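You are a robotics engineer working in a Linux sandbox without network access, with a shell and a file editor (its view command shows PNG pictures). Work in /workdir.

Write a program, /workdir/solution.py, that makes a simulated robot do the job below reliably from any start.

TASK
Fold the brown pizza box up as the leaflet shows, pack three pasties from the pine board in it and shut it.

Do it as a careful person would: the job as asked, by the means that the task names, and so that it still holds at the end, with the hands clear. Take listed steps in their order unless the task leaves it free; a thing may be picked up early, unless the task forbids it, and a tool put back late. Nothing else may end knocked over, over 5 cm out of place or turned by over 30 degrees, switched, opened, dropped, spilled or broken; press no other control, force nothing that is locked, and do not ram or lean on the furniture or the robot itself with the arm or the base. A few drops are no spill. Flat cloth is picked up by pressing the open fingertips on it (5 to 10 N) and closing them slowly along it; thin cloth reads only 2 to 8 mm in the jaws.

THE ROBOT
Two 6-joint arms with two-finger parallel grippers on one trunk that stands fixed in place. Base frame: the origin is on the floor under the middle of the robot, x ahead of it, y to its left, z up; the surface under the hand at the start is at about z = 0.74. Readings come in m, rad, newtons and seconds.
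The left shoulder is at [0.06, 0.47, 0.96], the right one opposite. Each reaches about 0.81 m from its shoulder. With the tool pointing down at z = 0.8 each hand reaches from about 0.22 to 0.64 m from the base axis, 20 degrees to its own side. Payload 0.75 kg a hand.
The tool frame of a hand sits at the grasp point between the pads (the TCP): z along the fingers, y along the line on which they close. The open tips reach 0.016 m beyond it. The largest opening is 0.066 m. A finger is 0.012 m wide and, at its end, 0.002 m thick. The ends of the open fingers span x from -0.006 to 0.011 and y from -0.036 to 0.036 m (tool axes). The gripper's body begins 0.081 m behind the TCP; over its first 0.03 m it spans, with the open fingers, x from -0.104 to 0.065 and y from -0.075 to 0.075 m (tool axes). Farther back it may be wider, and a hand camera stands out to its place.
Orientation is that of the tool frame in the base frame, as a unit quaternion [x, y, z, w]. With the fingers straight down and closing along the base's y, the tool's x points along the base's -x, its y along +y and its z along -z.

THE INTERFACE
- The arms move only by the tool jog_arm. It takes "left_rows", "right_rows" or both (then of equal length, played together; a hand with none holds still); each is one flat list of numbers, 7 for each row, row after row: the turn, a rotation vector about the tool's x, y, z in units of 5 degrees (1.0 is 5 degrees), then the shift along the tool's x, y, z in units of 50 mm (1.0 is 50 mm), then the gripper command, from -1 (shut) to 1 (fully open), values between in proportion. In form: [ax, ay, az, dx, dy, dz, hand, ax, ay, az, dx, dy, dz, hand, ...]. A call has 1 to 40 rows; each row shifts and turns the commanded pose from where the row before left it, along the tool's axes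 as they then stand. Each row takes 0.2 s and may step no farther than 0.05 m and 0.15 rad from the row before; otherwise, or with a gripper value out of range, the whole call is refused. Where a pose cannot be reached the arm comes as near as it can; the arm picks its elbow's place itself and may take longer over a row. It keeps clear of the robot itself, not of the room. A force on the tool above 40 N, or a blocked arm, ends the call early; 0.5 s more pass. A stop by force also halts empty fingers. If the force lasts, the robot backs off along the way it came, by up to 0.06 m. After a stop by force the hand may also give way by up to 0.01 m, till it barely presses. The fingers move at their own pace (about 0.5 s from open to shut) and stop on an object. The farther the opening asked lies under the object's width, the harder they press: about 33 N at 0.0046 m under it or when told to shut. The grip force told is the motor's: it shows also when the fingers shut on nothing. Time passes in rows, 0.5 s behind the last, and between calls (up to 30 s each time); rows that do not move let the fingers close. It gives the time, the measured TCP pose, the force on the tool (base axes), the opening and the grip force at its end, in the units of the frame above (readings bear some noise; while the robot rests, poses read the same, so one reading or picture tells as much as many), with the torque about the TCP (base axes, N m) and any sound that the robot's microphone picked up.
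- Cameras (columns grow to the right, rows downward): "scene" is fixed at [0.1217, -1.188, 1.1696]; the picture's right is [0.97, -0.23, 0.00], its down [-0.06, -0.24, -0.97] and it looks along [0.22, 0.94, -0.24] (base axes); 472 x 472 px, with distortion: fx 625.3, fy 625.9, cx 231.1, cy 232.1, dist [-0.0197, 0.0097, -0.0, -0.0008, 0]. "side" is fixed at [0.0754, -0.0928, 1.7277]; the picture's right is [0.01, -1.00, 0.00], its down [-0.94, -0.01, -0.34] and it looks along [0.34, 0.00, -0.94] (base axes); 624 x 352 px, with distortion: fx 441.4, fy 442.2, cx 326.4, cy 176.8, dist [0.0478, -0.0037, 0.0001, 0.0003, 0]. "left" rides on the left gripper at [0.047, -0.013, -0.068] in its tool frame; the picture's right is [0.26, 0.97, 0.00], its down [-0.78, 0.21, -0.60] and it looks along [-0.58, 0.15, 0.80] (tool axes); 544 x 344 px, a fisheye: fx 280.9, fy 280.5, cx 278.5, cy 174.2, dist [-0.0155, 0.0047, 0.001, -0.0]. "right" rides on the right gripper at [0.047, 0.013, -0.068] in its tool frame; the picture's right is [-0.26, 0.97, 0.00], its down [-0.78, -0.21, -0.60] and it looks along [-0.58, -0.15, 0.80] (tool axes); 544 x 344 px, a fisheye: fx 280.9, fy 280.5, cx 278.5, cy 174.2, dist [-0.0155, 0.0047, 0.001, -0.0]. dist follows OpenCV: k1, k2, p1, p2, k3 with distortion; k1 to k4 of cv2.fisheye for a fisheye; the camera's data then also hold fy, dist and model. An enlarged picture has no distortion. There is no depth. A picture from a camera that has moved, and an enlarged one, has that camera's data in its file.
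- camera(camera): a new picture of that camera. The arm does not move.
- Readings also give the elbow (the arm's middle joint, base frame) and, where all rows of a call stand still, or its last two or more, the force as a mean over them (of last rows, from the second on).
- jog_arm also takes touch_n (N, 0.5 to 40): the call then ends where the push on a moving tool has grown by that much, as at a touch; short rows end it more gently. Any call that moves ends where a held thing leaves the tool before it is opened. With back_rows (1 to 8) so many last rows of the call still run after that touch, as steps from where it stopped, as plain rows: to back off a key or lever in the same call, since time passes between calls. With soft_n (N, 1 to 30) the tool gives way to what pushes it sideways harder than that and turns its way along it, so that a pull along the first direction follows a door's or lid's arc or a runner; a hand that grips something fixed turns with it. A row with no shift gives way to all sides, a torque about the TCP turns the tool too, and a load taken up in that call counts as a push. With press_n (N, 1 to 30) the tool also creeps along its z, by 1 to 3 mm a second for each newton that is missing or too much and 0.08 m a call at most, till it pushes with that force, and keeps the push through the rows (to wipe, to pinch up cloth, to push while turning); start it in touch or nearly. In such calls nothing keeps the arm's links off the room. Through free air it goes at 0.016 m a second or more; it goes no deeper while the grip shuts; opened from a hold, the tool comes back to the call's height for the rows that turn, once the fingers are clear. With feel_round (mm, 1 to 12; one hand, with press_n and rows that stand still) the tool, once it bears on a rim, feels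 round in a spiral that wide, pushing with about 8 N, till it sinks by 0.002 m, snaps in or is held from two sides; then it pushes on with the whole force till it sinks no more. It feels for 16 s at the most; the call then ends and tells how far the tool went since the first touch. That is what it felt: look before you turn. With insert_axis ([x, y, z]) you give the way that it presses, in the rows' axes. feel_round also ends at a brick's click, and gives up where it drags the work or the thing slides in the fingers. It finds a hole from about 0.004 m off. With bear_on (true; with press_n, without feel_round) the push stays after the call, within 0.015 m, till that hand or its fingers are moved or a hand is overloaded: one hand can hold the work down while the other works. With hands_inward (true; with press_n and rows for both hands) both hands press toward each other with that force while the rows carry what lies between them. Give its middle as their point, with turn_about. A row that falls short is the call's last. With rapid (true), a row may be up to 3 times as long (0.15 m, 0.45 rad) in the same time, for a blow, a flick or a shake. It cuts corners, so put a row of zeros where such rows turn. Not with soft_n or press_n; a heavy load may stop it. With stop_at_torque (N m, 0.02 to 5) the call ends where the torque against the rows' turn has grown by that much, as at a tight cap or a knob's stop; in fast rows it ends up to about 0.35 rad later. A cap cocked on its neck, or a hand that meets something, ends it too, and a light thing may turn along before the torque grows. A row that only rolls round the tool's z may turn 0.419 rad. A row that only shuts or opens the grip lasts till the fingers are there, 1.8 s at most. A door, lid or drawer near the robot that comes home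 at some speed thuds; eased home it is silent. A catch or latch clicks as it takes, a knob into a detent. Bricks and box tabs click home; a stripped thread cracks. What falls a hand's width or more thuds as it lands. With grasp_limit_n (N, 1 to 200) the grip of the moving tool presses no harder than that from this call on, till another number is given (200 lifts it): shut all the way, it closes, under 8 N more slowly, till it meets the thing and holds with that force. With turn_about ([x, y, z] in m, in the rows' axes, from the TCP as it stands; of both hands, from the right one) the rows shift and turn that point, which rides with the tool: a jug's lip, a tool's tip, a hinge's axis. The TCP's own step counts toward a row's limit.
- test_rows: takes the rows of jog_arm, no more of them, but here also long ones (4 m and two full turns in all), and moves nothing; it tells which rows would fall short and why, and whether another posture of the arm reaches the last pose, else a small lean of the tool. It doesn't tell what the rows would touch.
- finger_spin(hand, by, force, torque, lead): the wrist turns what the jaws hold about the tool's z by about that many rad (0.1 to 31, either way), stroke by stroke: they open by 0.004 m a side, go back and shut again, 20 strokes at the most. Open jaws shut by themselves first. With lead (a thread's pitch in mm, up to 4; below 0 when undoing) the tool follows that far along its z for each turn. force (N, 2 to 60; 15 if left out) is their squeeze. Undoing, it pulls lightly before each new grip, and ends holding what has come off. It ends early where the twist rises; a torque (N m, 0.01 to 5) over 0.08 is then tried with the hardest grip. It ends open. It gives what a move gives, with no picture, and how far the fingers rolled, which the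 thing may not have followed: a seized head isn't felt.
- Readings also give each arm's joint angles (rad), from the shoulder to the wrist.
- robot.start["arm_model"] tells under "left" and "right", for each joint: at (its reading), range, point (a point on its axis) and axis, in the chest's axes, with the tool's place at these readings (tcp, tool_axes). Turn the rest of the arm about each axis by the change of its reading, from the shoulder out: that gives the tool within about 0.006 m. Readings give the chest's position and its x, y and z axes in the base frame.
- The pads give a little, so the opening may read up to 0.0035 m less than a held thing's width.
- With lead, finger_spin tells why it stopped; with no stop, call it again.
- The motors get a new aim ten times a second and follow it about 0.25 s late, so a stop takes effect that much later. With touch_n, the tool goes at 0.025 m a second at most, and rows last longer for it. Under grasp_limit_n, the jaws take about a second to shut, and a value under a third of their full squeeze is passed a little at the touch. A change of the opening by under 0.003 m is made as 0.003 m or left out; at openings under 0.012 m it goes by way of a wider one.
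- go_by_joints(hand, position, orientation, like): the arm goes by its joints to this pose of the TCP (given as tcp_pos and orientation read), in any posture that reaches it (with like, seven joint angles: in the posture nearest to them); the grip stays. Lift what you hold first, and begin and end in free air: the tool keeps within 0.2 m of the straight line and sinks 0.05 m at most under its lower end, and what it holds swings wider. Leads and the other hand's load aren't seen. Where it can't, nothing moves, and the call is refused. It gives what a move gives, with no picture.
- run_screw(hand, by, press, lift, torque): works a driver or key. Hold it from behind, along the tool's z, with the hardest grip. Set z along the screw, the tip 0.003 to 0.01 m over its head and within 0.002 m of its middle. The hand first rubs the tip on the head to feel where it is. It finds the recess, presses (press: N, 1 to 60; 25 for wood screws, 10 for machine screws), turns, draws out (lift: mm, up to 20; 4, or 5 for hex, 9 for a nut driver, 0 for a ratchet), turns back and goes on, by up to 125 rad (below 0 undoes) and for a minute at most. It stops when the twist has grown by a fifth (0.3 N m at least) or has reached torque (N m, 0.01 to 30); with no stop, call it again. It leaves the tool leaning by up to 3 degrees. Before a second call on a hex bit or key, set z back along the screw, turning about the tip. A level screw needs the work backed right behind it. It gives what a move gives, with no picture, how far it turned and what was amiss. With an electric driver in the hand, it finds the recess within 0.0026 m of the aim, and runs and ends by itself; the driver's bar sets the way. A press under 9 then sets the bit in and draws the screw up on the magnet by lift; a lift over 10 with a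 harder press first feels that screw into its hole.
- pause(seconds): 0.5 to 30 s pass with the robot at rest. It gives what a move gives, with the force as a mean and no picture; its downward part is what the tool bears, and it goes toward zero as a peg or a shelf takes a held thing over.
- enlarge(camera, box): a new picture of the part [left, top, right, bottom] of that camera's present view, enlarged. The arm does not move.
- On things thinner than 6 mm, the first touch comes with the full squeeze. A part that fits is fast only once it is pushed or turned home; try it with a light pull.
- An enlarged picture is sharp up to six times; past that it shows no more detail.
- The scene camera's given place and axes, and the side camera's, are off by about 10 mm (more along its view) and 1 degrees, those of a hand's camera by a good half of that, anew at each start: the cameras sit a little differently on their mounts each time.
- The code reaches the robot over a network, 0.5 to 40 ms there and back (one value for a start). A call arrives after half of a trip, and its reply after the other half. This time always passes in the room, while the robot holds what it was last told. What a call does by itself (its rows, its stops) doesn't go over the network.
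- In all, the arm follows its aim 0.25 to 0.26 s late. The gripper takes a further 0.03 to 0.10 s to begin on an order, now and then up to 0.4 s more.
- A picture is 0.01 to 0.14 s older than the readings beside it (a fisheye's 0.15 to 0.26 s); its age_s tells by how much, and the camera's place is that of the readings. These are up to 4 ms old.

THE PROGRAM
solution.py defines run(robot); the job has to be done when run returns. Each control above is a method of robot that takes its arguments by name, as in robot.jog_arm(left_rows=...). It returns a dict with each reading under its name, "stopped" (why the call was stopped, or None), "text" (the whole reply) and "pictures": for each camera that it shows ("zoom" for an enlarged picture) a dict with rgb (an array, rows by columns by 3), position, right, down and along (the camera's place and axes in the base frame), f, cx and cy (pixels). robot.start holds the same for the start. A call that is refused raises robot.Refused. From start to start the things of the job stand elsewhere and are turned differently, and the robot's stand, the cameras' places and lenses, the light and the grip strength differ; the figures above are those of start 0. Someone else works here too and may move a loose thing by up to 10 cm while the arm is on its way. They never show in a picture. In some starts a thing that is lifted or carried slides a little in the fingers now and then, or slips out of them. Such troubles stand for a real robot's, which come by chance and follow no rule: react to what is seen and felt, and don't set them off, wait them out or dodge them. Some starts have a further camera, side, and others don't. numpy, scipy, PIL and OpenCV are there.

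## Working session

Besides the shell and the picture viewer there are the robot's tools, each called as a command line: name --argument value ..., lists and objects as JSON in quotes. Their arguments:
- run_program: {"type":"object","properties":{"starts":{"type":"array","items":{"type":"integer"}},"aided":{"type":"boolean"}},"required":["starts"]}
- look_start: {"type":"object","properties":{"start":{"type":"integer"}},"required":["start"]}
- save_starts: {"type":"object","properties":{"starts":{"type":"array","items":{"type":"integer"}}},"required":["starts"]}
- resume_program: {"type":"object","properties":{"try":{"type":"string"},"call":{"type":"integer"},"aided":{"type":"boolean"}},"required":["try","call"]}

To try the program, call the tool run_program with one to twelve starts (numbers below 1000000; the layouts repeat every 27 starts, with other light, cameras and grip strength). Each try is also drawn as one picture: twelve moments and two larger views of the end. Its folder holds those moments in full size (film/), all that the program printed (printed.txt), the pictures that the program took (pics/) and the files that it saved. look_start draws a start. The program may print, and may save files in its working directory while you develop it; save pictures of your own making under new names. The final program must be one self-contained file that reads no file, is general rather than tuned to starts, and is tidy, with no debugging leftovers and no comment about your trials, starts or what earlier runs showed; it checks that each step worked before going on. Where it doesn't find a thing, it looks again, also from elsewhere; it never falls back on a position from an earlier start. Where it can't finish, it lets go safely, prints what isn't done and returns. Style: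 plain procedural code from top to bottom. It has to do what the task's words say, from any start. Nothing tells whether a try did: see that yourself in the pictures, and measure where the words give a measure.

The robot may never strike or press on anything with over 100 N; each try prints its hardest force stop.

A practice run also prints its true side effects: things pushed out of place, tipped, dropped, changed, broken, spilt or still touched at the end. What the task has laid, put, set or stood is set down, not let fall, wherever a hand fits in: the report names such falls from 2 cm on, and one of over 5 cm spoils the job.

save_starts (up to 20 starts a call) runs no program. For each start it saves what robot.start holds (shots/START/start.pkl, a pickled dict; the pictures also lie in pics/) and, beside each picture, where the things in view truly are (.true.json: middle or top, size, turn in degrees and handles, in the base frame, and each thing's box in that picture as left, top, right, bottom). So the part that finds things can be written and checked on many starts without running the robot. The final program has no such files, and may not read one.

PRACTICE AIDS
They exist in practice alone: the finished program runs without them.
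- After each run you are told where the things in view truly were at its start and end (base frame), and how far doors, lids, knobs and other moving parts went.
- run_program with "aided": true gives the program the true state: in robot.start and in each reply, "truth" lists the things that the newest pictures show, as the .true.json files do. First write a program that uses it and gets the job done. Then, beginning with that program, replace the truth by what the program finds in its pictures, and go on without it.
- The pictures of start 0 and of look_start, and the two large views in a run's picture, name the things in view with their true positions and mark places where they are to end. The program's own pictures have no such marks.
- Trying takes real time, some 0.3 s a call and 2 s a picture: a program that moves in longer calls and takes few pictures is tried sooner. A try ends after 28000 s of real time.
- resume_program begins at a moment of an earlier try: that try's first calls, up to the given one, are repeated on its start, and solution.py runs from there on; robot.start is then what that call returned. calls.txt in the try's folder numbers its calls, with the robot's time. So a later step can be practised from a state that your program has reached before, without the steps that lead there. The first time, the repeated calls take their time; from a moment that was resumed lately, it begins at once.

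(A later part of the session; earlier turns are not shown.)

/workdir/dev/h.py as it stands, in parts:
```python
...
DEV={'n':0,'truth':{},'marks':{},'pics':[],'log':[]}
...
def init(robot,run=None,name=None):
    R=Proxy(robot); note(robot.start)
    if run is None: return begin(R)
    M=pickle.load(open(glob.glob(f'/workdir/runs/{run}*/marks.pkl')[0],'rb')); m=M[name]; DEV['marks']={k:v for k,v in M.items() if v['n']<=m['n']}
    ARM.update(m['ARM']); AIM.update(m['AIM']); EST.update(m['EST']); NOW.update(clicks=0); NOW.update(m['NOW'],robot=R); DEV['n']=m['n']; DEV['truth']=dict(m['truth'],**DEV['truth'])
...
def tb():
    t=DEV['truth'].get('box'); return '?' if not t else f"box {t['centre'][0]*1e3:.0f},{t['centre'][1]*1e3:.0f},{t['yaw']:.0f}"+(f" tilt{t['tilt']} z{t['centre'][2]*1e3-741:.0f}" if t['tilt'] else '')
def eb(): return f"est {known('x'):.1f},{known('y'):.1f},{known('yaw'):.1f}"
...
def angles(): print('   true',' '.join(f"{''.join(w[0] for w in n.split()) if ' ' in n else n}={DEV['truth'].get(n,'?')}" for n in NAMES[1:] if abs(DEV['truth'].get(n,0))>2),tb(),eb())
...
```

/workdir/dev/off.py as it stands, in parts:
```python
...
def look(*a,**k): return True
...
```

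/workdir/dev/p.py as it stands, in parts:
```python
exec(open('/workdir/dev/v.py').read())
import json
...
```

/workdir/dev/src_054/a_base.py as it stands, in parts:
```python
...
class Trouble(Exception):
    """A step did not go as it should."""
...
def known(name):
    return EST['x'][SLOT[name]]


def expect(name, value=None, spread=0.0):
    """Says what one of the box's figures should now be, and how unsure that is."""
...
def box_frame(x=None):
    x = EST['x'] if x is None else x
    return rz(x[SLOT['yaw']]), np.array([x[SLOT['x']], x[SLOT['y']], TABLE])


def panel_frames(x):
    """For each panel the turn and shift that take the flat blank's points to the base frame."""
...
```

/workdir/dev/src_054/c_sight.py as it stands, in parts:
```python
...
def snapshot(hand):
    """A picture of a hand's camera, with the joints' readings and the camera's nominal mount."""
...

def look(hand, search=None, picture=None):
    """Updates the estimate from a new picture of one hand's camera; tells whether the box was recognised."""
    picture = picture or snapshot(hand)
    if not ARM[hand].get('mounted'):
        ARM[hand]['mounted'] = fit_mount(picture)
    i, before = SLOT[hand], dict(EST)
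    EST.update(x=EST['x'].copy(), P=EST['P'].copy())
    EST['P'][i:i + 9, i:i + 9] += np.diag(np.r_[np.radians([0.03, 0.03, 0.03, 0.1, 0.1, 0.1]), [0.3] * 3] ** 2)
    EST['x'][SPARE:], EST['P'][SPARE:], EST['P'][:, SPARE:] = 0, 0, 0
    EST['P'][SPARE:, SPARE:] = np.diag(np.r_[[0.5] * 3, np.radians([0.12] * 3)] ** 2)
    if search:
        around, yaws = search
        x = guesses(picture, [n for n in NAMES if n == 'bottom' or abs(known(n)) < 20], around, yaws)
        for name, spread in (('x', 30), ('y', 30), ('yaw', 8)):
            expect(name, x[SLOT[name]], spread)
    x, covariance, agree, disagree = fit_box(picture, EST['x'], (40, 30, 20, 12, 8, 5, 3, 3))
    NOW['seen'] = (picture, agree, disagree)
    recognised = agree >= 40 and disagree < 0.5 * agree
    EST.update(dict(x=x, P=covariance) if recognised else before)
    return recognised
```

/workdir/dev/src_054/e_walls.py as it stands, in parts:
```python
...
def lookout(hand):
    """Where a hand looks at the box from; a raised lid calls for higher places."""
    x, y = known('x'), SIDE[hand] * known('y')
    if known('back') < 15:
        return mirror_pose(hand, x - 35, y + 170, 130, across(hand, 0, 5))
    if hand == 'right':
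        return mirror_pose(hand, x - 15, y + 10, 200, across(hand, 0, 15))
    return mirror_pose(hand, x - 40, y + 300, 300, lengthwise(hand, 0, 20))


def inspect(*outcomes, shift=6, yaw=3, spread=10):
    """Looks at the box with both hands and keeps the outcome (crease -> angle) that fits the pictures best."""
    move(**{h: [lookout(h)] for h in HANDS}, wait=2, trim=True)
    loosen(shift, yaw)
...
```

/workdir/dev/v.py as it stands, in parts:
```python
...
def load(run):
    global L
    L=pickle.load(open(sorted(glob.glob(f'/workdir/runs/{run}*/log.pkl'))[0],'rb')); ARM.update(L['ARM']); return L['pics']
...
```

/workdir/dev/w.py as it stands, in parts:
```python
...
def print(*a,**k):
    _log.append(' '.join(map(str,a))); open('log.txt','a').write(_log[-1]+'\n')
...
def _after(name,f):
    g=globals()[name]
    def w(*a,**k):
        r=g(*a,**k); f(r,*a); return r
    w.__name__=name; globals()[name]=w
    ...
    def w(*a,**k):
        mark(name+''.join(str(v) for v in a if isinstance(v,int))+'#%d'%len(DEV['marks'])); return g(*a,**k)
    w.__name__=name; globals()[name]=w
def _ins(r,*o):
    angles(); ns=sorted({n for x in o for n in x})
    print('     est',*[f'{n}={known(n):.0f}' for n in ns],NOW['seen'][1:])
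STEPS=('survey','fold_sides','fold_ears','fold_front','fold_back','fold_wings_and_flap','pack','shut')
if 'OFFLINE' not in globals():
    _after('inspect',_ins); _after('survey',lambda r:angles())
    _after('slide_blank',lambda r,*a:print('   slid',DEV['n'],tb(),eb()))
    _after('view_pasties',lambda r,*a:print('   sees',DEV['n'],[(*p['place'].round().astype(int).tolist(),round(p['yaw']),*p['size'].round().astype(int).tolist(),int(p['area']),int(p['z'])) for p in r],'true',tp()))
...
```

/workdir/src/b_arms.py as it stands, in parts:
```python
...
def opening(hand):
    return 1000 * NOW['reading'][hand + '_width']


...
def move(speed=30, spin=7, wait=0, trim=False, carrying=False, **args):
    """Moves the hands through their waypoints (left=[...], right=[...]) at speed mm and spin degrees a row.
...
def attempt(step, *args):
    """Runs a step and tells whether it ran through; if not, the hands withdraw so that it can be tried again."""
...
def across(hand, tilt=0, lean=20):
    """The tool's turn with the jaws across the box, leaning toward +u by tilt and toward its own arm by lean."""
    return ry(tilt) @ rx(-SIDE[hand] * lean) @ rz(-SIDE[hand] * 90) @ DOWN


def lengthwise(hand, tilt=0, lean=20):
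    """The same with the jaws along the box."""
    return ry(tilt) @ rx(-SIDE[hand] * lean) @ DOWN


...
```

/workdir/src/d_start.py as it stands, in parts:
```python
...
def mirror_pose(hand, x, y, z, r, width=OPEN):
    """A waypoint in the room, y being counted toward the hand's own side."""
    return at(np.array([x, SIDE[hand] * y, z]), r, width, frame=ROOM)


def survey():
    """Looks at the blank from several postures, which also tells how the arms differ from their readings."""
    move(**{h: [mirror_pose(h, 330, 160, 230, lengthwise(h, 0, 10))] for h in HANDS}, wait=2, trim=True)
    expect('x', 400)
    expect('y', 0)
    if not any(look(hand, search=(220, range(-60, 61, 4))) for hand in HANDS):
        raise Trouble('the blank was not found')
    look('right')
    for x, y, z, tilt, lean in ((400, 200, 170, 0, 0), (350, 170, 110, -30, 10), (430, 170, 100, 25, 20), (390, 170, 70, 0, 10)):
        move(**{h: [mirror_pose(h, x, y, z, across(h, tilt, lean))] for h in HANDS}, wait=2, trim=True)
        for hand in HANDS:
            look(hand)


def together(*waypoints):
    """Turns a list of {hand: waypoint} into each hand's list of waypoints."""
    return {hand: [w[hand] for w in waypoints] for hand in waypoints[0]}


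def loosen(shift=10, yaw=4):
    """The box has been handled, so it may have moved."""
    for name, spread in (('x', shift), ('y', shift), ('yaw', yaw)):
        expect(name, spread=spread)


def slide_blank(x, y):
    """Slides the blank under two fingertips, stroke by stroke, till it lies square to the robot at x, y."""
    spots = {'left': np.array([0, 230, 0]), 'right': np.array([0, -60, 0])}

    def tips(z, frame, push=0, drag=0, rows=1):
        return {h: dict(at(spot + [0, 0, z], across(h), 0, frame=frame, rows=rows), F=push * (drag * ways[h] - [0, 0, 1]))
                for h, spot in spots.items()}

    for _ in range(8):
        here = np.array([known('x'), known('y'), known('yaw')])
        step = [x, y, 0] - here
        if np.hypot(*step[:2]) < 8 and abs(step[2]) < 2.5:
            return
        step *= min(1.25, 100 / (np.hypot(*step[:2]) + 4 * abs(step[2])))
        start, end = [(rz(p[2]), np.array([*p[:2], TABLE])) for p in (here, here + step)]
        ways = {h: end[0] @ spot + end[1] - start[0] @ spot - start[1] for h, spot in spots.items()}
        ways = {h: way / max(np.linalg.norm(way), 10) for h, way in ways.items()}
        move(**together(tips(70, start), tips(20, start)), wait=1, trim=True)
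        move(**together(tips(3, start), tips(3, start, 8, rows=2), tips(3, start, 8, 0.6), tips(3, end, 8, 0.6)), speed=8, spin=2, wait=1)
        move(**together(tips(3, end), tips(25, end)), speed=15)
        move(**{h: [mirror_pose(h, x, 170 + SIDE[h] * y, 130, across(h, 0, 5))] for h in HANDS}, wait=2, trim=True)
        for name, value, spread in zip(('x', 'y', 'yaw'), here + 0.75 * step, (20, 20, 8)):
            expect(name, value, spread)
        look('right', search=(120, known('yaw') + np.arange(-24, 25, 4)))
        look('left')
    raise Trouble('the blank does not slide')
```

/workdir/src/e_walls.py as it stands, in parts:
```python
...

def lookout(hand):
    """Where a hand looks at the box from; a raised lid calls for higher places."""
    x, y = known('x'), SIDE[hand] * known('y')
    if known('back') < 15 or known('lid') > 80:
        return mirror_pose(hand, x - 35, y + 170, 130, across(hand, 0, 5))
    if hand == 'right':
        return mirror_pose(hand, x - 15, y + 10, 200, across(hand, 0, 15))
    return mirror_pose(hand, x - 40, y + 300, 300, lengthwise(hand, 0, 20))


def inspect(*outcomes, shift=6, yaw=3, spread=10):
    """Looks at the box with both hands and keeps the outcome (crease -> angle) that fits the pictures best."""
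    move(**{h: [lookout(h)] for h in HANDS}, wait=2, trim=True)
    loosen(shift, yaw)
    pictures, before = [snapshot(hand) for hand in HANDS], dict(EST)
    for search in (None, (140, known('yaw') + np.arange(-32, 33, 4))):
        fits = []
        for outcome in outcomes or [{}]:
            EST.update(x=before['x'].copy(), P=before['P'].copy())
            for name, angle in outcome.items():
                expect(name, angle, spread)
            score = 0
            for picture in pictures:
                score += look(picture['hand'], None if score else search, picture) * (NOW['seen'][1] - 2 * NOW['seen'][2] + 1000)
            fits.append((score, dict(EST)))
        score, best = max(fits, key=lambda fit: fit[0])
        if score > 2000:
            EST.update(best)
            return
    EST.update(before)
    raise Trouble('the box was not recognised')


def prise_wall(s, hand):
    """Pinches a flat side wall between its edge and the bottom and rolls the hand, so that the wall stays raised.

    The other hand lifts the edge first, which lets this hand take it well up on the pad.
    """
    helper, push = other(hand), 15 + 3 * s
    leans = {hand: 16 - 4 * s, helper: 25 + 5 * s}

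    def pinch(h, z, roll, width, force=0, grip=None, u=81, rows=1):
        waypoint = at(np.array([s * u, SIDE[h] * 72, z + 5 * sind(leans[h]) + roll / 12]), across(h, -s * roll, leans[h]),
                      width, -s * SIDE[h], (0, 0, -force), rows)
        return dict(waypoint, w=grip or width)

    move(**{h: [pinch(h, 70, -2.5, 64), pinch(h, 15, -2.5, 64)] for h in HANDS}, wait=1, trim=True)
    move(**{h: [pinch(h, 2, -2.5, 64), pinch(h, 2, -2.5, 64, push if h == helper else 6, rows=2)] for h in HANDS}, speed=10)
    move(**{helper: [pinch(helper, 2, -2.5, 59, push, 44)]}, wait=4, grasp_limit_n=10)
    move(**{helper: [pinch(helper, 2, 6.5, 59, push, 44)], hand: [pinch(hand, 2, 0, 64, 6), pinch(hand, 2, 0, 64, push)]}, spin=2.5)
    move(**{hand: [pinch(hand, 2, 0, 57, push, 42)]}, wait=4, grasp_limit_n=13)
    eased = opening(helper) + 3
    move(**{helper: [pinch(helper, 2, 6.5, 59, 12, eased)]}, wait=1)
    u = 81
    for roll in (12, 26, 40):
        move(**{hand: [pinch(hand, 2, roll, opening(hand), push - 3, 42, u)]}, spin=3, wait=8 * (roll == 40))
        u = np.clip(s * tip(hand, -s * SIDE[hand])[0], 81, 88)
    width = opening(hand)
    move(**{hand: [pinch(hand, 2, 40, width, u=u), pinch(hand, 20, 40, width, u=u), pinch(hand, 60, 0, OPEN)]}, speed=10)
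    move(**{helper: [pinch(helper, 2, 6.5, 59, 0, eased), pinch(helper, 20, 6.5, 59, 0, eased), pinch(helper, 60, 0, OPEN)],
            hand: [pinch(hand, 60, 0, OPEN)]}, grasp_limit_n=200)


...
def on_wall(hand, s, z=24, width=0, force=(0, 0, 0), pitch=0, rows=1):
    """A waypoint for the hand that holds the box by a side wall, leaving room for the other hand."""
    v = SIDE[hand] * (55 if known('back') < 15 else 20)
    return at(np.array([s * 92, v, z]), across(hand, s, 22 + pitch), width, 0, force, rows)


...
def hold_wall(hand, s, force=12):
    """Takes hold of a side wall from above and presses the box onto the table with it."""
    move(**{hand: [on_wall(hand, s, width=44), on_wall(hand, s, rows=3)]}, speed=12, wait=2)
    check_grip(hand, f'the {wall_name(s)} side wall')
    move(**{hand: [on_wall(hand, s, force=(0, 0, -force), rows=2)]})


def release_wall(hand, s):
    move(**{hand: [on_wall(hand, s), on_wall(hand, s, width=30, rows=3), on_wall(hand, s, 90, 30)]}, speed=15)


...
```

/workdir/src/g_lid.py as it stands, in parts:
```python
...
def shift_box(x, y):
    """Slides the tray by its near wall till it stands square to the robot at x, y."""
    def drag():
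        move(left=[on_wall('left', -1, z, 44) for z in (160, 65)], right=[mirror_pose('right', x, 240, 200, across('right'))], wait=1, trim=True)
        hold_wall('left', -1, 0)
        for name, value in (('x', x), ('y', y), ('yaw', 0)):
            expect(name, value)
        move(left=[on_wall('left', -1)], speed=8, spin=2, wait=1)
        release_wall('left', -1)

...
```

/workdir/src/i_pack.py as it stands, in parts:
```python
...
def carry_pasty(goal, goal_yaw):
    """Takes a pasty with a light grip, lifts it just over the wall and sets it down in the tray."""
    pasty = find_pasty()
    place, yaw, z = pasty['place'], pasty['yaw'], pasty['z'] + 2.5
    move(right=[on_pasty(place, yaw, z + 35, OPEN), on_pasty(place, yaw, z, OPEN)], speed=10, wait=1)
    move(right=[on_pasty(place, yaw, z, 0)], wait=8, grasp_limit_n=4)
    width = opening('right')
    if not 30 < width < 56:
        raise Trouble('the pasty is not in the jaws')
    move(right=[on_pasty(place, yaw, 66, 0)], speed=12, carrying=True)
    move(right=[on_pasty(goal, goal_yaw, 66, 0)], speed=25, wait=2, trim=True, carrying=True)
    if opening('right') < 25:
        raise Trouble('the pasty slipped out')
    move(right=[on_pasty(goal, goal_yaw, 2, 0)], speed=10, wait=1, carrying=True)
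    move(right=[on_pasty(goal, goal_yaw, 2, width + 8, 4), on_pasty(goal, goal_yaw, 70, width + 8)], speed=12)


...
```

```bash
cd /workdir; cat > dev/lg.py <<'E'
# per-call truth and fingertips: lg.py run first last names...
import sys
exec(open('/workdir/dev/v.py').read())
run,a,b=sys.argv[1],int(sys.argv[2]),int(sys.argv[3]); names=[n.replace('_',' ') for n in sys.argv[4:]]
P=load(run); M=pickle.load(open(sorted(glob.glob(f'/workdir/runs/{run}*/marks.pkl'))[0],'rb'))
E=sorted([(p['n']-1,i,p['EST']) for i,p in enumerate(P)]+[(m['n'],1e6,m['EST']) for m in M.values()],key=lambda e:e[:2])
for e in L['log']:
    if a<=e['n']<=b:
        EST.update(next((x[2] for x in E if x[0]>=e['n']),E[-1][2]) if 0 else [x[2] for x in E if x[0]<e['n']][-1]); NOW['reading']=e['r']; DEV['truth']=e['truth']
        print(e['n'],f"{e['r']['time_s']:.0f}s",*[f"{h[0].upper()}{tip(h).round().astype(int).tolist()} F{np.array(e['r'][h+'_force']).round().astype(int).tolist()} w{opening(h):.0f}" for h in HANDS],'|',*[e['truth'].get(n) for n in names],tb())
E
python dev/lg.py 056 352 366 back lid flap; python dev/lg.py 056 307 312; python dev/lg.py 054 279 305 back lid flap
```

```text
352 647s L[-43, 301, 301] F[-2, 1, 0] w64 R[-14, -13, 196] F[1, 2, -3] w64 | 30.7 -1.4 63.3 box 378,-51,1
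353 651s L[3, 342, 100] F[2, 0, 2] w4 R[1, -120, 26] F[-3, -3, 3] w0 | 30.7 -1.4 63.3 box 378,-51,1
354 652s L[-3, 294, 76] F[-3, 1, 3] w4 R[1, -101, 22] F[-4, -4, 4] w0 | 30.7 -1.5 63.3 box 378,-50,1
355 661s L[5, 82, 58] F[-2, 6, 4] w66 R[1, -99, 22] F[-2, -1, 2] w0 | 90.5 54.4 63.0 box 379,-49,0
356 662s L[6, 80, 57] F[-5, 6, 3] w66 R[1, -99, 22] F[-2, -2, 1] w0 | 90.5 59.4 63.0 box 379,-49,0
357 666s L[5, 79, 57] F[-3, 5, 2] w66 R[-21, -129, 167] F[2, 1, -4] w66 | 90.5 59.7 63.0 box 378,-50,0
359 670s L[5, 79, 57] F[-2, 4, 2] w66 R[1, -91, 148] F[-5, -4, 1] w0 | 90.5 59.6 63.0 box 378,-50,0
360 676s L[0, 71, 45] F[-4, 8, 4] w66 R[-3, -78, 51] F[1, -1, 4] w0 | 90.5 74.8 110.7 box 377,-50,0
361 678s L[0, 72, 46] F[-5, 5, 3] w60 R[1, -72, 90] F[-5, -4, 1] w0 | 90.3 81.7 64.0 box 378,-53,0
362 681s L[0, 73, 44] F[-3, 4, 1] w60 R[2, -70, 54] F[-3, -4, 7] w0 | 87.3 90.8 15.8 box 378,-53,0
363 682s L[2, 105, 133] F[2, -2, -3] w66 R[1, -69, 130] F[0, 0, -4] w0 | 84.1 69.2 39.5 box 378,-53,0
364 686s L[-34, 174, 131] F[4, -4, -1] w66 R[-34, -169, 129] F[5, 5, -1] w66 | 51.3 50.4 45.4 box 377,-47,0
308 575s L[-40, 300, 300] F[-2, 1, -1] w64 R[62, -273, 18] F[1, 0, 3] w66 | box 378,-51,1
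309 579s L[-40, 300, 300] F[-2, 1, -1] w64 R[61, -272, 17] F[2, 1, 4] w42 | box 378,-51,1
310 581s L[-40, 301, 300] F[-1, 1, -2] w64 R[63, -273, 50] F[1, 0, 1] w16 | box 378,-51,1
311 582s L[-40, 301, 300] F[-5, 2, -3] w64 R[63, -273, 50] F[0, 0, 0] w0 | box 378,-51,1
312 584s L[-41, 317, 347] F[-1, -1, -3] w64 R[63, -273, 50] F[1, 0, 0] w0 | box 378,-51,1
279 528s L[-5, 342, 103] F[2, 0, 2] w3 R[-2, -110, 26] F[-4, -2, 3] w0 | 30.5 -1.1 63.4 box 395,21,1
280 529s L[-1, 291, 74] F[-2, 1, 3] w3 R[4, -101, 25] F[-5, -3, 3] w0 | 30.5 -1.1 63.4 box 395,21,1
281 538s L[5, 75, 58] F[1, 2, -2] w64 R[6, -100, 24] F[-1, -2, 2] w0 | 90.5 57.7 63.1 box 395,21,1
282 538s L[6, 73, 59] F[-1, 3, 0] w64 R[7, -100, 24] F[0, -1, 2] w0 | 90.5 60.3 63.1 box 395,21,1
284 543s L[5, 71, 60] F[-1, 1, 0] w64 R[-11, -131, 173] F[1, 1, -3] w66 | 90.5 58.6 63.1 box 395,18,1
286 547s L[5, 70, 61] F[-1, 0, 0] w64 R[0, -97, 148] F[-5, -4, 1] w0 | 90.5 57.5 63.1 box 395,17,1
287 548s L[4, 70, 60] F[6, -2, -2] w64 R[0, -82, 135] F[-5, -4, 2] w0 | 90.5 57.9 63.3 box 395,16,1
289 549s L[2, 68, 60] F[3, 1, -2] w64 R[-1, -80, 124] F[2, -2, 4] w0 | 90.3 60.1 81.4 box 394,17,1
291 551s L[0, 66, 60] F[2, 2, -1] w64 R[-2, -79, 101] F[1, -2, 3] w0 | 90.5 59.3 107.7 box 394,16,1
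293 552s L[-1, 62, 58] F[-4, 8, 3] w64 R[-5, -76, 87] F[-3, -4, 3] w0 | 90.5 62.7 119.4 box 392,12,1
295 554s L[-1, 62, 53] F[-4, 8, 5] w64 R[-6, -77, 73] F[0, -4, 5] w0 | 90.0 68.1 123.2 box 391,11,1
297 555s L[0, 62, 45] F[-4, 9, 6] w64 R[-4, -83, 51] F[0, -4, 5] w0 | 86.5 78.9 116.1 box 393,10,1
299 557s L[0, 62, 46] F[-5, 4, 4] w60 R[2, -76, 91] F[-4, -6, 0] w0 | 86.6 84.5 90.7 box 392,8,1
301 560s L[0, 63, 43] F[-2, 2, 1] w60 R[-2, -76, 43] F[0, -2, 8] w0 | 88.6 93.5 86.4 box 392,8,1
303 562s L[-1, 95, 133] F[2, -2, -4] w66 R[1, -72, 133] F[2, 1, -4] w0 | 88.5 93.5 86.4 box 392,8,1
```

View /workdir/runs/056_start3/film.png

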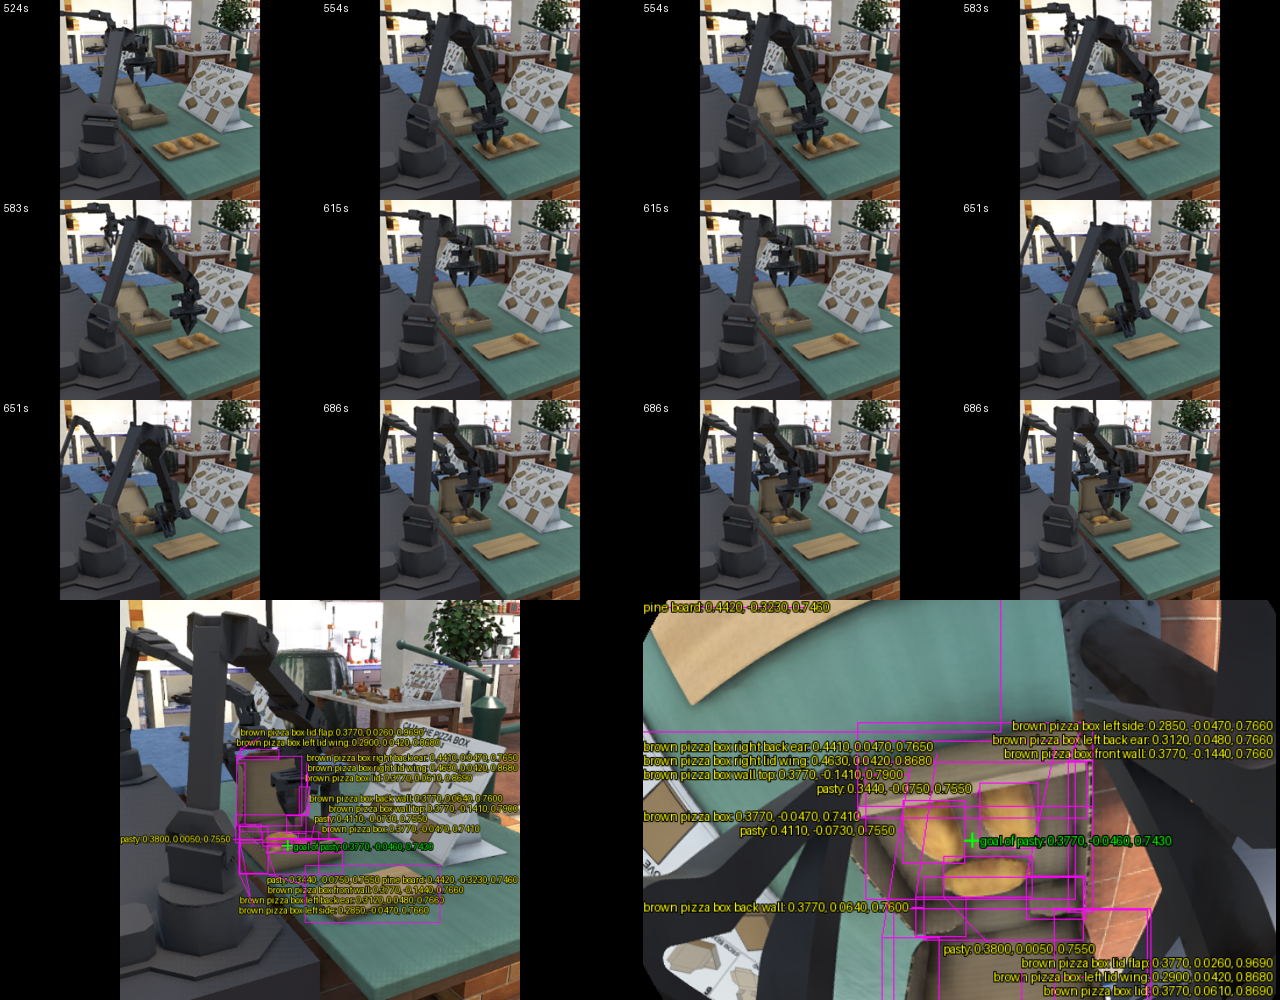

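```bash
cd /workdir; cat > src/k_shut.py <<'E'
# ---------------------------------------------------------------- shutting the box

def behind_lid(angle, s, gap, lean, width, push=0, forward=0):
    """A waypoint for the left hand: its front finger on the lid, s from the hinge, the other one behind the box."""
    point = np.array([0, 96.5, 1.5]) + rx(min(angle, 89)) @ [0, 48.3, 0] + rx(angle) @ [0, s, -1.5 - gap]
    return at(point, lengthwise('left', 0, lean), width, -1, rx(angle) @ [0, 0, push] - [0, forward, 0])


def before_box(v, z, lean=45, force=(0, 0), rows=1):
    """A waypoint for the right hand's shut fingers at the front of the box."""
    return at(np.array([0, v, z]), lengthwise('right', 0, lean), 0, 0, (0, *force), rows)


def lead_lid():
    """Leads the lid round till its wings are inside the side walls; the right hand keeps the box from sliding."""
    start = known('back') + known('lid')
    if start < 75:
        approach = [(start, 260, 20, 50, 4), (start, 215, 30, 62, 4), (start, 160, 30, 65, 4)]
        path = [(50, 160, 8, 62, 4), (70, 150, 2, 55, 20), (85, 100, 0, 45, 50, 0.5), (100, 55, 0, 50, OPEN, 1)]
    else:
        approach, path = [(115, 50, gap, 55, OPEN) for gap in (130, 100, 70)], []
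    path = [step for step in path if step[0] > start] + [
        (115, 50, 0, 55, OPEN, 1), (128, 48, 0, 57, OPEN, 1), (140, 50, 0, 49, OPEN, 1), (155, 56, 0, 34, OPEN, 0.5)]
    move(left=[behind_lid(*step) for step in approach[:2]], right=[before_box(-140, 110), before_box(-115, 25)], wait=1, trim=True)
    move(left=[behind_lid(*approach[2])], right=[before_box(-100, 25)], speed=15)
    move(left=[behind_lid(*step) for step in path], speed=10, spin=4,
         right=[before_box(-100, 25, force=(np.interp(step[0], (70, 100, 155), (0, 1.5, 0.5)), 0)) for step in path])


def tuck_flap():
    """Pushes the flap under the lid with the right hand's fingertips and takes the lid down till the flap is in."""
    def poke(lid, flap, gap=0, push=0, press=0.5):
        x = EST['x'].copy()
        x[[SLOT['lid'], SLOT['flap']]] = lid, flap
        (r, t), (axes, origin) = panel_frames(x)['flap'], box_frame()
        _, v, z = axes.T @ (r @ [0, 348, -gap - 2] + t - origin)
        return {'right': before_box(v, max(z, 58), 42, (push, -0.2 * push)),
                'left': behind_lid(155 + lid - seen, 56, 0, 34, OPEN, press, 0.7 * push)}

    move(right=[before_box(-150, 40), at(np.array([-20, -130, 170]), across('right', 0, 10), OPEN)], wait=2, trim=True)
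    expect('back', 89, 1.5)
    expect('lid', 62, 6)
    loosen(4, 1)
    if not look('right') or known('lid') < 48:
        raise Trouble('the wings have not gone into the tray')
    seen, flap = known('lid'), known('flap')
    move(right=[poke(seen, flap, 60)['right'], poke(seen, flap, 20)['right']], wait=1, trim=True)
    steps = ((seen, flap), (seen + 1, 85, 0, 2), (max(seen + 2, 66), 103, 0, 3, 1), (72, 112, 0, 4, 2), (77, 112, 0, 4, 3), (82, 108, 0, 4, 4))
    for step in steps:
        move(**together(poke(*step)), speed=4)
    move(left=[poke(86, 108, 0, 4, 5)['left']], wait=2)
    move(right=[before_box(-105, 72, 42), before_box(-75, 90, 10)], left=[behind_lid(177, 56, 0, 20, 60, 3)], speed=10)
    move(right=[before_box(-70, 51, 10)], speed=6, wait=2)
    move(right=[before_box(-70, 130, 10)], left=[behind_lid(178, 50, 5, 20, OPEN), behind_lid(178, 30, 90, 20, OPEN)])


def close_lid():
    lead_lid()
    tuck_flap()


def shut():
    outcomes = [dict(back=89, lid=90, flap=88)] + [dict(back=b, lid=a, flap=55) for b, a in ((86, 74), (70, 55), (50, 50), (48, 25), (32, 2))]
    for _ in range(4):
        shift_box(380, -55)
        attempt(close_lid)
        expect('lid', 90)
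        inspect(*outcomes, spread=5)
        if known('back') + known('lid') > 173:
            return
    raise Trouble('the lid does not stay shut')
E
python - <<'E'
s=open('/workdir/src/e_walls.py').read()
a=s.index("    if known('back') < 15 or"); b=s.index("def inspect")
s=s[:a]+'''    if known('back') < 15:
        return mirror_pose(hand, x - 35, y + 170, 130, across(hand, 0, 5))
    if known('lid') > 20:
        return mirror_pose(hand, x - 35, y + 250 + SIDE[hand] * 70, 190, across(hand, 0, 10))
    if hand == 'right':
        return mirror_pose(hand, x - 15, y + 10, 200, across(hand, 0, 15))
    return mirror_pose(hand, x - 40, y + 300, 300, lengthwise(hand, 0, 20))


'''+s[b:]
open('/workdir/src/e_walls.py','w').write(s)
s=open('/workdir/src/i_pack.py').read()
s=s.replace("pasty['z'] + 2.5","pasty['z'] - 0.5").replace("goal_yaw, 2,","goal_yaw, 1,")
open('/workdir/src/i_pack.py','w').write(s)
E
cat > solution.py <<'E'
exec(open('/workdir/dev/h.py').read()); exec(open('/workdir/dev/w.py').read())
@guarded
def run(robot):
    init(robot,'056','end')
    expect('lid',90); expect('back',89)
    inspect(*[dict(back=89, lid=90, flap=88)] + [dict(back=b, lid=a, flap=55) for b, a in ((86, 74), (70, 55), (50, 50), (48, 25), (32, 2))],spread=5)
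    shut()
E
```

```text
(no output)
```

resume_program --try "056_start3" --call 366 --aided true

```text
start 3: the program ran to its end; ended at 735 s after 28 calls; force stops 0; side effects: none; picture: runs/057_start3/film.png
truly, at the start (base frame, m): brown pizza box middle [0.464, -0.033, 0.741], turned -12.0 degrees; pasty middle [0.442, -0.323, 0.764], turned -92.0 degrees; brown pizza box inside top [0.465, -0.031, 0.743], turned -12.0 degrees; pasty middle [0.362, -0.326, 0.764], turned -81.0 degrees; pasty middle [0.522, -0.319, 0.764], turned -84.0 degrees; brown pizza box left side middle [0.351, -0.008, 0.741], turned to 0.0 degrees (shut 90.0, open 0.0); brown pizza box left back ear middle [0.377, 0.11, 0.741], turned to 0.0 degrees (shut 90.0, open 0.0); pine board middle [0.442, -0.323, 0.746], turned -87.0 degrees; brown pizza box back wall middle [0.49, 0.085, 0.741], turned to -0.0 degrees (shut 90.0, open 0.0); brown pizza box left front ear middle [0.325, -0.127, 0.741], turned to -0.0 degrees (shut 90.0, open 0.0); brown pizza box inner wall middle [0.427, -0.204, 0.741], turned to 0.0 degrees (shut 90.0, open 0.0); brown pizza box left lid wing middle [0.412, 0.224, 0.741], turned to 0.0 degrees (shut 90.0, open 0.0); brown pizza box wall top middle [0.432, -0.177, 0.741], turned to -0.0 degrees (shut 90.0, open 0.0); brown pizza box front wall middle [0.438, -0.151, 0.741], turned to -0.0 degrees (shut 90.0, open 0.0); brown pizza box lid middle [0.515, 0.198, 0.741], turned to 0.0 degrees (shut 90.0, open 0.0); brown pizza box right side middle [0.577, -0.057, 0.741], turned to 0.0 degrees (shut 90.0, open 0.0)
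truly, at the end (base frame, m): brown pizza box middle [0.407, -0.177, 0.741], turned 12.0 degrees; pasty middle [0.372, -0.206, 0.755], turned -80.0 degrees; brown pizza box inside top [0.407, -0.176, 0.743], turned 12.0 degrees; pasty middle [0.441, -0.194, 0.755], turned -81.0 degrees; pasty middle [0.399, -0.118, 0.755], turned -172.0 degrees; brown pizza box lid flap middle [0.393, -0.112, 0.968], turned to 45.4 degrees (shut 90.0, open 0.0); brown pizza box wall top middle [0.427, -0.269, 0.79], turned to 89.3 degrees (shut 90.0, open 0.0); brown pizza box left lid wing middle [0.304, -0.112, 0.868], turned to 89.9 degrees (shut 90.0, open 0.0); brown pizza box front wall middle [0.427, -0.272, 0.766], turned to 89.4 degrees (shut 90.0, open 0.0); brown pizza box left side middle [0.317, -0.197, 0.766], turned to 89.7 degrees (shut 90.0, open 0.0); brown pizza box lid middle [0.385, -0.075, 0.869], turned to 50.9 degrees (shut 90.0, open 0.0); pine board middle [0.447, -0.339, 0.746], turned -81.0 degrees; brown pizza box right lid wing middle [0.475, -0.075, 0.868], turned to 88.0 degrees (shut 90.0, open 0.0); brown pizza box left back ear middle [0.324, -0.098, 0.766], turned to 86.9 degrees (shut 90.0, open 0.0); brown pizza box right side middle [0.496, -0.158, 0.766], turned to 89.9 degrees (shut 90.0, open 0.0); brown pizza box back wall middle [0.384, -0.069, 0.761], turned to 52.5 degrees (shut 90.0, open 0.0)
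truly, parts that move: brown pizza box left side turns from 90 (shut) to 0 (open) degrees: 0 at the start, 0 to 89.7 on the way, 89.7 at the end; brown pizza box left back ear turns from 90 (shut) to 0 (open) degrees: 0 at the start, 0 to 99.4 on the way, 86.9 at the end; brown pizza box back wall turns from 90 (shut) to 0 (open) degrees: -0 at the start, -0 to 90.5 on the way, 52.5 at the end; brown pizza box left front ear turns from 90 (shut) to 0 (open) degrees: -0 at the start, -0 to 89.6 on the way, 89.6 at the end; brown pizza box inner wall turns from 90 (shut) to 0 (open) degrees: 0 at the start, 0 to 89.1 on the way, 89.1 at the end; brown pizza box left lid wing turns from 90 (shut) to 0 (open) degrees: 0 at the start, 0 to 91.4 on the way, 89.9 at the end; brown pizza box wall top turns from 90 (shut) to 0 (open) degrees: -0 at the start, -0 to 90 on the way, 89.3 at the end; brown pizza box front wall turns from 90 (shut) to 0 (open) degrees: -0 at the start, -0 to 90.5 on the way, 89.4 at the end
Traceback (most recent call last):
  File "<string>", line 31, in run
  File "solution.py", line 7, in run
    shut()
    ~~~~^^
  File "<string>", line 15, in w
  File "/workdir/src/k_shut.py", line 
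[end: call 394, 735 s]
   true front=89.4 rim=89.3 inner=89.1 back=52.5 lid=50.9 flap=45.4 near=89.7 nfe=89.6 nbe=86.9 nw=89.9 far=89.9 ffe=90.6 fbe=88.0 fw=88.0 box 407,-177,12 est 386.9,-92.6,-3.4
```

```bash
cd /workdir; cut -c1-250 runs/057*/log.txt; python dev/lg.py 057 366 420 back lid flap
```

```text
   true front=89.4 rim=90.0 inner=89.1 back=51.3 lid=50.4 flap=45.4 near=89.2 nfe=89.6 nbe=86.4 nw=91.0 far=90.4 ffe=90.6 fbe=88.1 fw=91.1 box 377,-47,0 est 380.3,-49.9,-0.3
     est back=59 flap=55 lid=41 (121, 135)
[shut#23: call 369, 688 s]
[lead_lid#24: call 369, 688 s]
[tuck_flap#25: call 372, 698 s]
close_lid: the wings have not gone into the tray
   true front=89.4 rim=89.3 inner=89.1 back=52.3 lid=50.8 flap=45.4 near=89.2 nfe=89.6 nbe=86.5 nw=88.7 far=89.9 ffe=90.6 fbe=88.0 fw=87.9 box 384,-91,-3 est 386.9,-92.6,-3.4
     est back=59 flap=55 lid=45 (99, 168)
drag: the near side wall is not in the jaws
Traceback (most recent call last):
  File "<string>", line 31, in run
  File "solution.py", line 7, in run
    shut()
    ~~~~^^
  File "<string>", line 15, in w
  File "/workdir/src/k_shut.py", line 65, in shut
    shift_box(380, -55)
    ~~~~~~~~~^^^^^^^^^^
  File "/workdir/src/g_lid.py", line 17, in shift_box
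    inspect()
    ~~~~~~~^^
  File "<string>", line 10, in w
  File "/workdir/src/e_walls.py", line 47, in inspect
    raise Trouble('the box was not recognised')
<run_path>.Trouble: the box was not recognised

[end: call 394, 735 s]
   true front=89.4 rim=89.3 inner=89.1 back=52.5 lid=50.9 flap=45.4 near=89.7 nfe=89.6 nbe=86.9 nw=89.9 far=89.9 ffe=90.6 fbe=88.0 fw=88.0 box 407,-177,12 est 386.9,-92.6,-3.4
[(372, -206, 755, -80, 0), (441, -194, 755, -81, 0), (399, -118, 755, -172, 0)]
367 688s L[-38, 318, 191] F[6, -4, -1] w66 R[-34, -176, 190] F[0, 1, -4] w66 | 51.3 50.4 45.4 box 377,-47,0
370 693s L[3, 189, 108] F[-4, 3, 2] w66 R[2, -119, 28] F[-3, -3, 4] w0 | 51.3 50.4 45.4 box 377,-47,0
371 694s L[0, 161, 97] F[-4, 3, 3] w66 R[1, -101, 23] F[-2, -3, 4] w0 | 51.2 50.2 45.4 box 377,-47,0
372 698s L[33, 92, 77] F[-6, 20, 22] w66 R[12, -114, 20] F[-4, -11, 5] w0 | 66.3 59.9 45.4 box 401,-61,-6
373 703s L[6, 74, 62] F[1, 2, 4] w66 R[-19, -128, 167] F[1, 1, -5] w66 | 66.9 59.0 45.4 box 385,-91,-3
375 704s L[6, 74, 62] F[-2, 2, 3] w66 R[-19, -128, 168] F[1, 0, -4] w66 | 66.9 59.0 45.4 box 385,-91,-3
376 705s L[-1, 102, 97] F[5, -5, -3] w66 R[-19, -128, 168] F[2, 1, -3] w66 | 52.3 50.8 45.4 box 384,-91,-3
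377 706s L[-2, 103, 115] F[0, 0, -4] w66 R[-19, -128, 169] F[2, 2, -3] w66 | 52.3 50.8 45.4 box 384,-91,-3
378 708s L[-2, 103, 116] F[0, 0, -4] w66 R[-19, -127, 173] F[6, 5, 0] w66 | 52.3 50.8 45.4 box 384,-91,-3
379 709s L[-1, 102, 117] F[0, 0, -4] w66 R[-21, -139, 220] F[1, 1, -3] w66 | 52.3 50.8 45.4 box 384,-91,-3
380 710s L[-1, 102, 117] F[0, -1, -3] w66 R[-21, -139, 220] F[1, 1, -3] w66 | 52.3 50.8 45.4 box 384,-91,-3
381 714s L[-39, 317, 190] F[5, -4, -1] w66 R[-36, -179, 189] F[6, 5, 1] w66 | 52.3 50.8 45.4 box 384,-91,-3
384 721s L[-73, -16, 78] F[0, 2, 13] w44 R[0, -191, 202] F[-4, -2, 0] w66 | 66.6 59.2 45.4 box 400,-147,10
385 725s L[-92, -11, 9] F[0, 2, 1] w0 R[1, -192, 203] F[-4, -1, 1] w66 | 53.0 57.2 45.4 box 407,-177,12
386 726s L[-92, -10, 8] F[-2, 4, 1] w16 R[1, -191, 203] F[-3, -1, 0] w66 | 53.3 56.9 45.4 box 407,-177,12
387 728s L[-90, 6, 56] F[4, -8, -3] w16 R[1, -191, 203] F[-4, -1, 1] w66 | 52.5 50.9 45.4 box 407,-177,12
388 729s L[-90, 6, 100] F[0, -1, -4] w16 R[1, -191, 203] F[-2, -1, 0] w66 | 52.5 50.9 45.4 box 407,-177,12
389 730s L[-90, 6, 100] F[0, -2, -4] w16 R[1, -190, 201] F[-3, -2, 1] w66 | 52.5 50.9 45.4 box 407,-177,12
390 731s L[-89, 5, 101] F[0, -1, -4] w16 R[1, -207, 247] F[2, 1, -3] w66 | 52.5 50.9 45.4 box 407,-177,12
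391 732s L[-89, 5, 101] F[1, -2, -3] w16 R[1, -207, 247] F[2, 0, -3] w66 | 52.5 50.9 45.4 box 407,-177,12
392 735s L[-35, 274, 181] F[5, -4, -1] w66 R[-28, -223, 190] F[0, 0, 3] w66 | 52.5 50.9 45.4 box 407,-177,12
```

```bash
cd /workdir; python - <<'E'
s=open('/workdir/src/e_walls.py').read()
s=s.replace("v = SIDE[hand] * (55 if known('back') < 15 else 20)","v = SIDE[hand] * (55 if known('front') < 80 else 45)")
a=s.index("def inspect"); b=s.index("def prise_wall")
s=s[:a]+'''def judge(pictures, outcomes, spread, search=None):
    """Keeps the outcome (crease -> angle) that fits the pictures best; tells whether all of them agree with it."""
    before, fits = dict(EST), []
    for outcome in outcomes or [{}]:
        EST.update(x=before['x'].copy(), P=before['P'].copy())
        for name, angle in outcome.items():
            expect(name, angle, spread)
        scores = [look(picture, None if i else search) for i, picture in enumerate(pictures)]
        if min(scores) > 0:
            fits.append((sum(scores), dict(EST)))
    EST.update(max(fits, key=lambda fit: fit[0], default=(0, before))[1])
    return bool(fits)


def inspect(*outcomes, spread=10):
    """Looks at the box with both hands; if it is not where it should be, searches for it, also from higher up."""
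    for rise in (0, 60):
        move(**{h: [lookout(h, rise)] for h in HANDS}, wait=2, trim=True)
        loosen(6, 3)
        pictures, search = [snapshot(hand) for hand in HANDS], (140, known('yaw') + np.arange(-32, 33, 4))
        if judge(pictures, outcomes, spread) or judge(pictures[::-1], outcomes, spread, search):
            return
    raise Trouble('the box was not recognised')


'''+s[b:]
s=s.replace("def lookout(hand):","def lookout(hand, rise=0):").replace("y + 170, 130,","y + 170, 130 + rise,").replace("70, 190,","70, 190 + rise,").replace("y + 10, 200,","y + 10 + rise, 200 + rise,").replace("y + 300, 300, lengthwise","y + 300 - rise, 300, lengthwise")
open('/workdir/src/e_walls.py','w').write(s)

s=open('/workdir/src/c_sight.py').read()
s=s.replace('''def look(hand, search=None, picture=None):
    """Updates the estimate from a new picture of one hand's camera; tells whether the box was recognised."""
    picture = picture or snapshot(hand)
''','''def look(picture, search=None):
    """Updates the estimate from a picture of a hand's camera; gives a score, 0 if the box was not recognised."""
    hand = picture['hand']
''')
s=s.replace('''    NOW['seen'] = (picture, agree, disagree)
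''','').replace("    return recognised\n","    return recognised * (agree - 2 * disagree)\n")
open('/workdir/src/c_sight.py','w').write(s)

s=open('/workdir/src/d_start.py').read()
s=s.replace("look(hand, search=(220, range(-60, 61, 4)))","look(snapshot(hand), (220, range(-60, 61, 4)))").replace("    look('right')\n","    look(snapshot('right'))\n").replace("look(hand)\n","look(snapshot(hand))\n")
s=s.replace("look('right', search=(120, known('yaw') + np.arange(-24, 25, 4)))","look(snapshot('right'), (120, known('yaw') + np.arange(-24, 25, 4)))").replace("look('left')","look(snapshot('left'))")
open('/workdir/src/d_start.py','w').write(s)

s=open('/workdir/src/g_lid.py').read()
s=s.replace('''        move(left=[on_wall('left', -1, z, 44) for z in (160, 65)], right=[mirror_pose('right', x, 240, 200, across('right'))], wait=1, trim=True)
        hold_wall('left', -1, 0)''','''        move(right=[on_wall('right', -1, z, 44) for z in (130, 65)], wait=1, trim=True)
        hold_wall('right', -1, 0)''').replace('''move(left=[on_wall('left', -1)], speed=8, spin=2, wait=1)
        release_wall('left', -1)''','''move(right=[on_wall('right', -1)], speed=8, spin=2, wait=1)
        release_wall('right', -1)''')
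open('/workdir/src/g_lid.py','w').write(s)

s=open('/workdir/src/k_shut.py').read()
s=s.replace('''        approach, path = [(115, 50, gap, 55, OPEN) for gap in (130, 100, 70)], []
    path = [step for step in path if step[0] > start] + [
        (115, 50, 0, 55, OPEN, 1), (128, 48, 0, 57, OPEN, 1), (140, 50, 0, 49, OPEN, 1), (155, 56, 0, 34, OPEN, 0.5)]
''','''        approach = [(90, z, gap, 45, 0) for z, gap in ((60, 130), (10, 90), (-22, 55))]
        path = [(90, -18, 20, 45, 0, 1), (90, -12, 0, 45, 0, 2), (140, 12, 0, 45, 10, 2)]
    path += [(140, 50, 0, 49, OPEN, 1), (155, 56, 0, 34, OPEN, 0.5)]
''').replace('''        path = [(50, 160, 8, 62, 4), (70, 150, 2, 55, 20), (85, 100, 0, 45, 50, 0.5), (100, 55, 0, 50, OPEN, 1)]
''','''        path = [(50, 160, 8, 62, 4), (70, 150, 2, 55, 20), (85, 100, 0, 45, 50, 0.5), (100, 55, 0, 50, OPEN, 1),
                (115, 50, 0, 55, OPEN, 1), (128, 48, 0, 57, OPEN, 1)]
        path = [step for step in path if step[0] > start]
''')
a=s.index("    move(right=[before_box(-150, 40), at("); b=s.index("    seen, flap = ")
s=s[:a]+s[b:]
a=s.index("    move(right=[before_box(-70, 130, 10)], left=["); b=s.index("def shut")
s=s[:a]+'''    move(right=[before_box(-70, 53, 10), before_box(-130, 130, 10)])
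    move(left=[behind_lid(155, 56, 0, 34, OPEN, 0.5)], speed=6)


def close_lid():
    """Shuts the lid; the left hand stays over it till it is seen to stay down, so the wings cannot come out again."""
    lead_lid()
    move(right=[before_box(-150, 40)])
    for _ in range(4):
        move(right=[at(np.array([-20, -130, 170]), across('right', 0, 10), OPEN)], wait=2, trim=True)
        loosen(4, 1)
        expect('back', 89, 1.5)
        if not judge([snapshot('right')], [dict(lid=62, flap=58), dict(lid=75, flap=58), dict(lid=90, flap=88)], 6) or known('lid') < 48:
            raise Trouble('the wings have not gone into the tray')
        if known('back') + known('lid') > 174:
            break
        tuck_flap()
    move(left=[behind_lid(155, 56, 5, 34, OPEN), behind_lid(178, 10, 110, 20, OPEN)])


'''+s[b:]
open('/workdir/src/k_shut.py','w').write(s)
s=open('/workdir/dev/w.py').read()
s=s.replace(""",NOW['seen'][1:])""",""",DEV['scores'][-12:]); DEV['scores']=[]""").replace("def _ins(r,*o):","DEV['scores']=[]\ndef _ins(r,*o):")
s=s.replace("    _after('inspect',_ins);","    _after('fit_box',lambda r,*a:DEV['scores'].append(r[2:])); _after('judge',lambda r,p,o,*a:_ins(r,*o));").replace("_after('survey',lambda r:angles())","_after('survey',_ins)")
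s=s.replace("_after('slide_blank',lambda r,*a:print('   slid',DEV['n'],tb(),eb()))","_after('slide_blank',lambda r,*a:(print('   slid',DEV['n'],tb(),eb(),DEV['scores']),DEV['scores'].clear()))")
s=s.replace("def _ins(r,*o):\n    angles()","def _ins(r,*o):\n    angles()").replace("print('     est',","print('     est',DEV['n'],'' if r or r is None else 'FAILED',")
open('/workdir/dev/w.py','w').write(s)
E
cat > solution.py <<'E'
exec(open('/workdir/dev/h.py').read()); exec(open('/workdir/dev/w.py').read())
@guarded
def run(robot):
    init(robot,'056','end')
    expect('lid',90); expect('back',89)
    inspect(*[dict(back=89, lid=90, flap=88)] + [dict(back=b, lid=a, flap=55) for b, a in ((86, 74), (70, 55), (50, 50), (48, 25), (32, 2))],spread=5)
    close_lid()
    inspect(*[dict(back=89, lid=90, flap=88)] + [dict(back=b, lid=a, flap=55) for b, a in ((86, 74), (70, 55), (50, 50), (48, 25), (32, 2))],spread=5)
E
```

```text
(no output)
```

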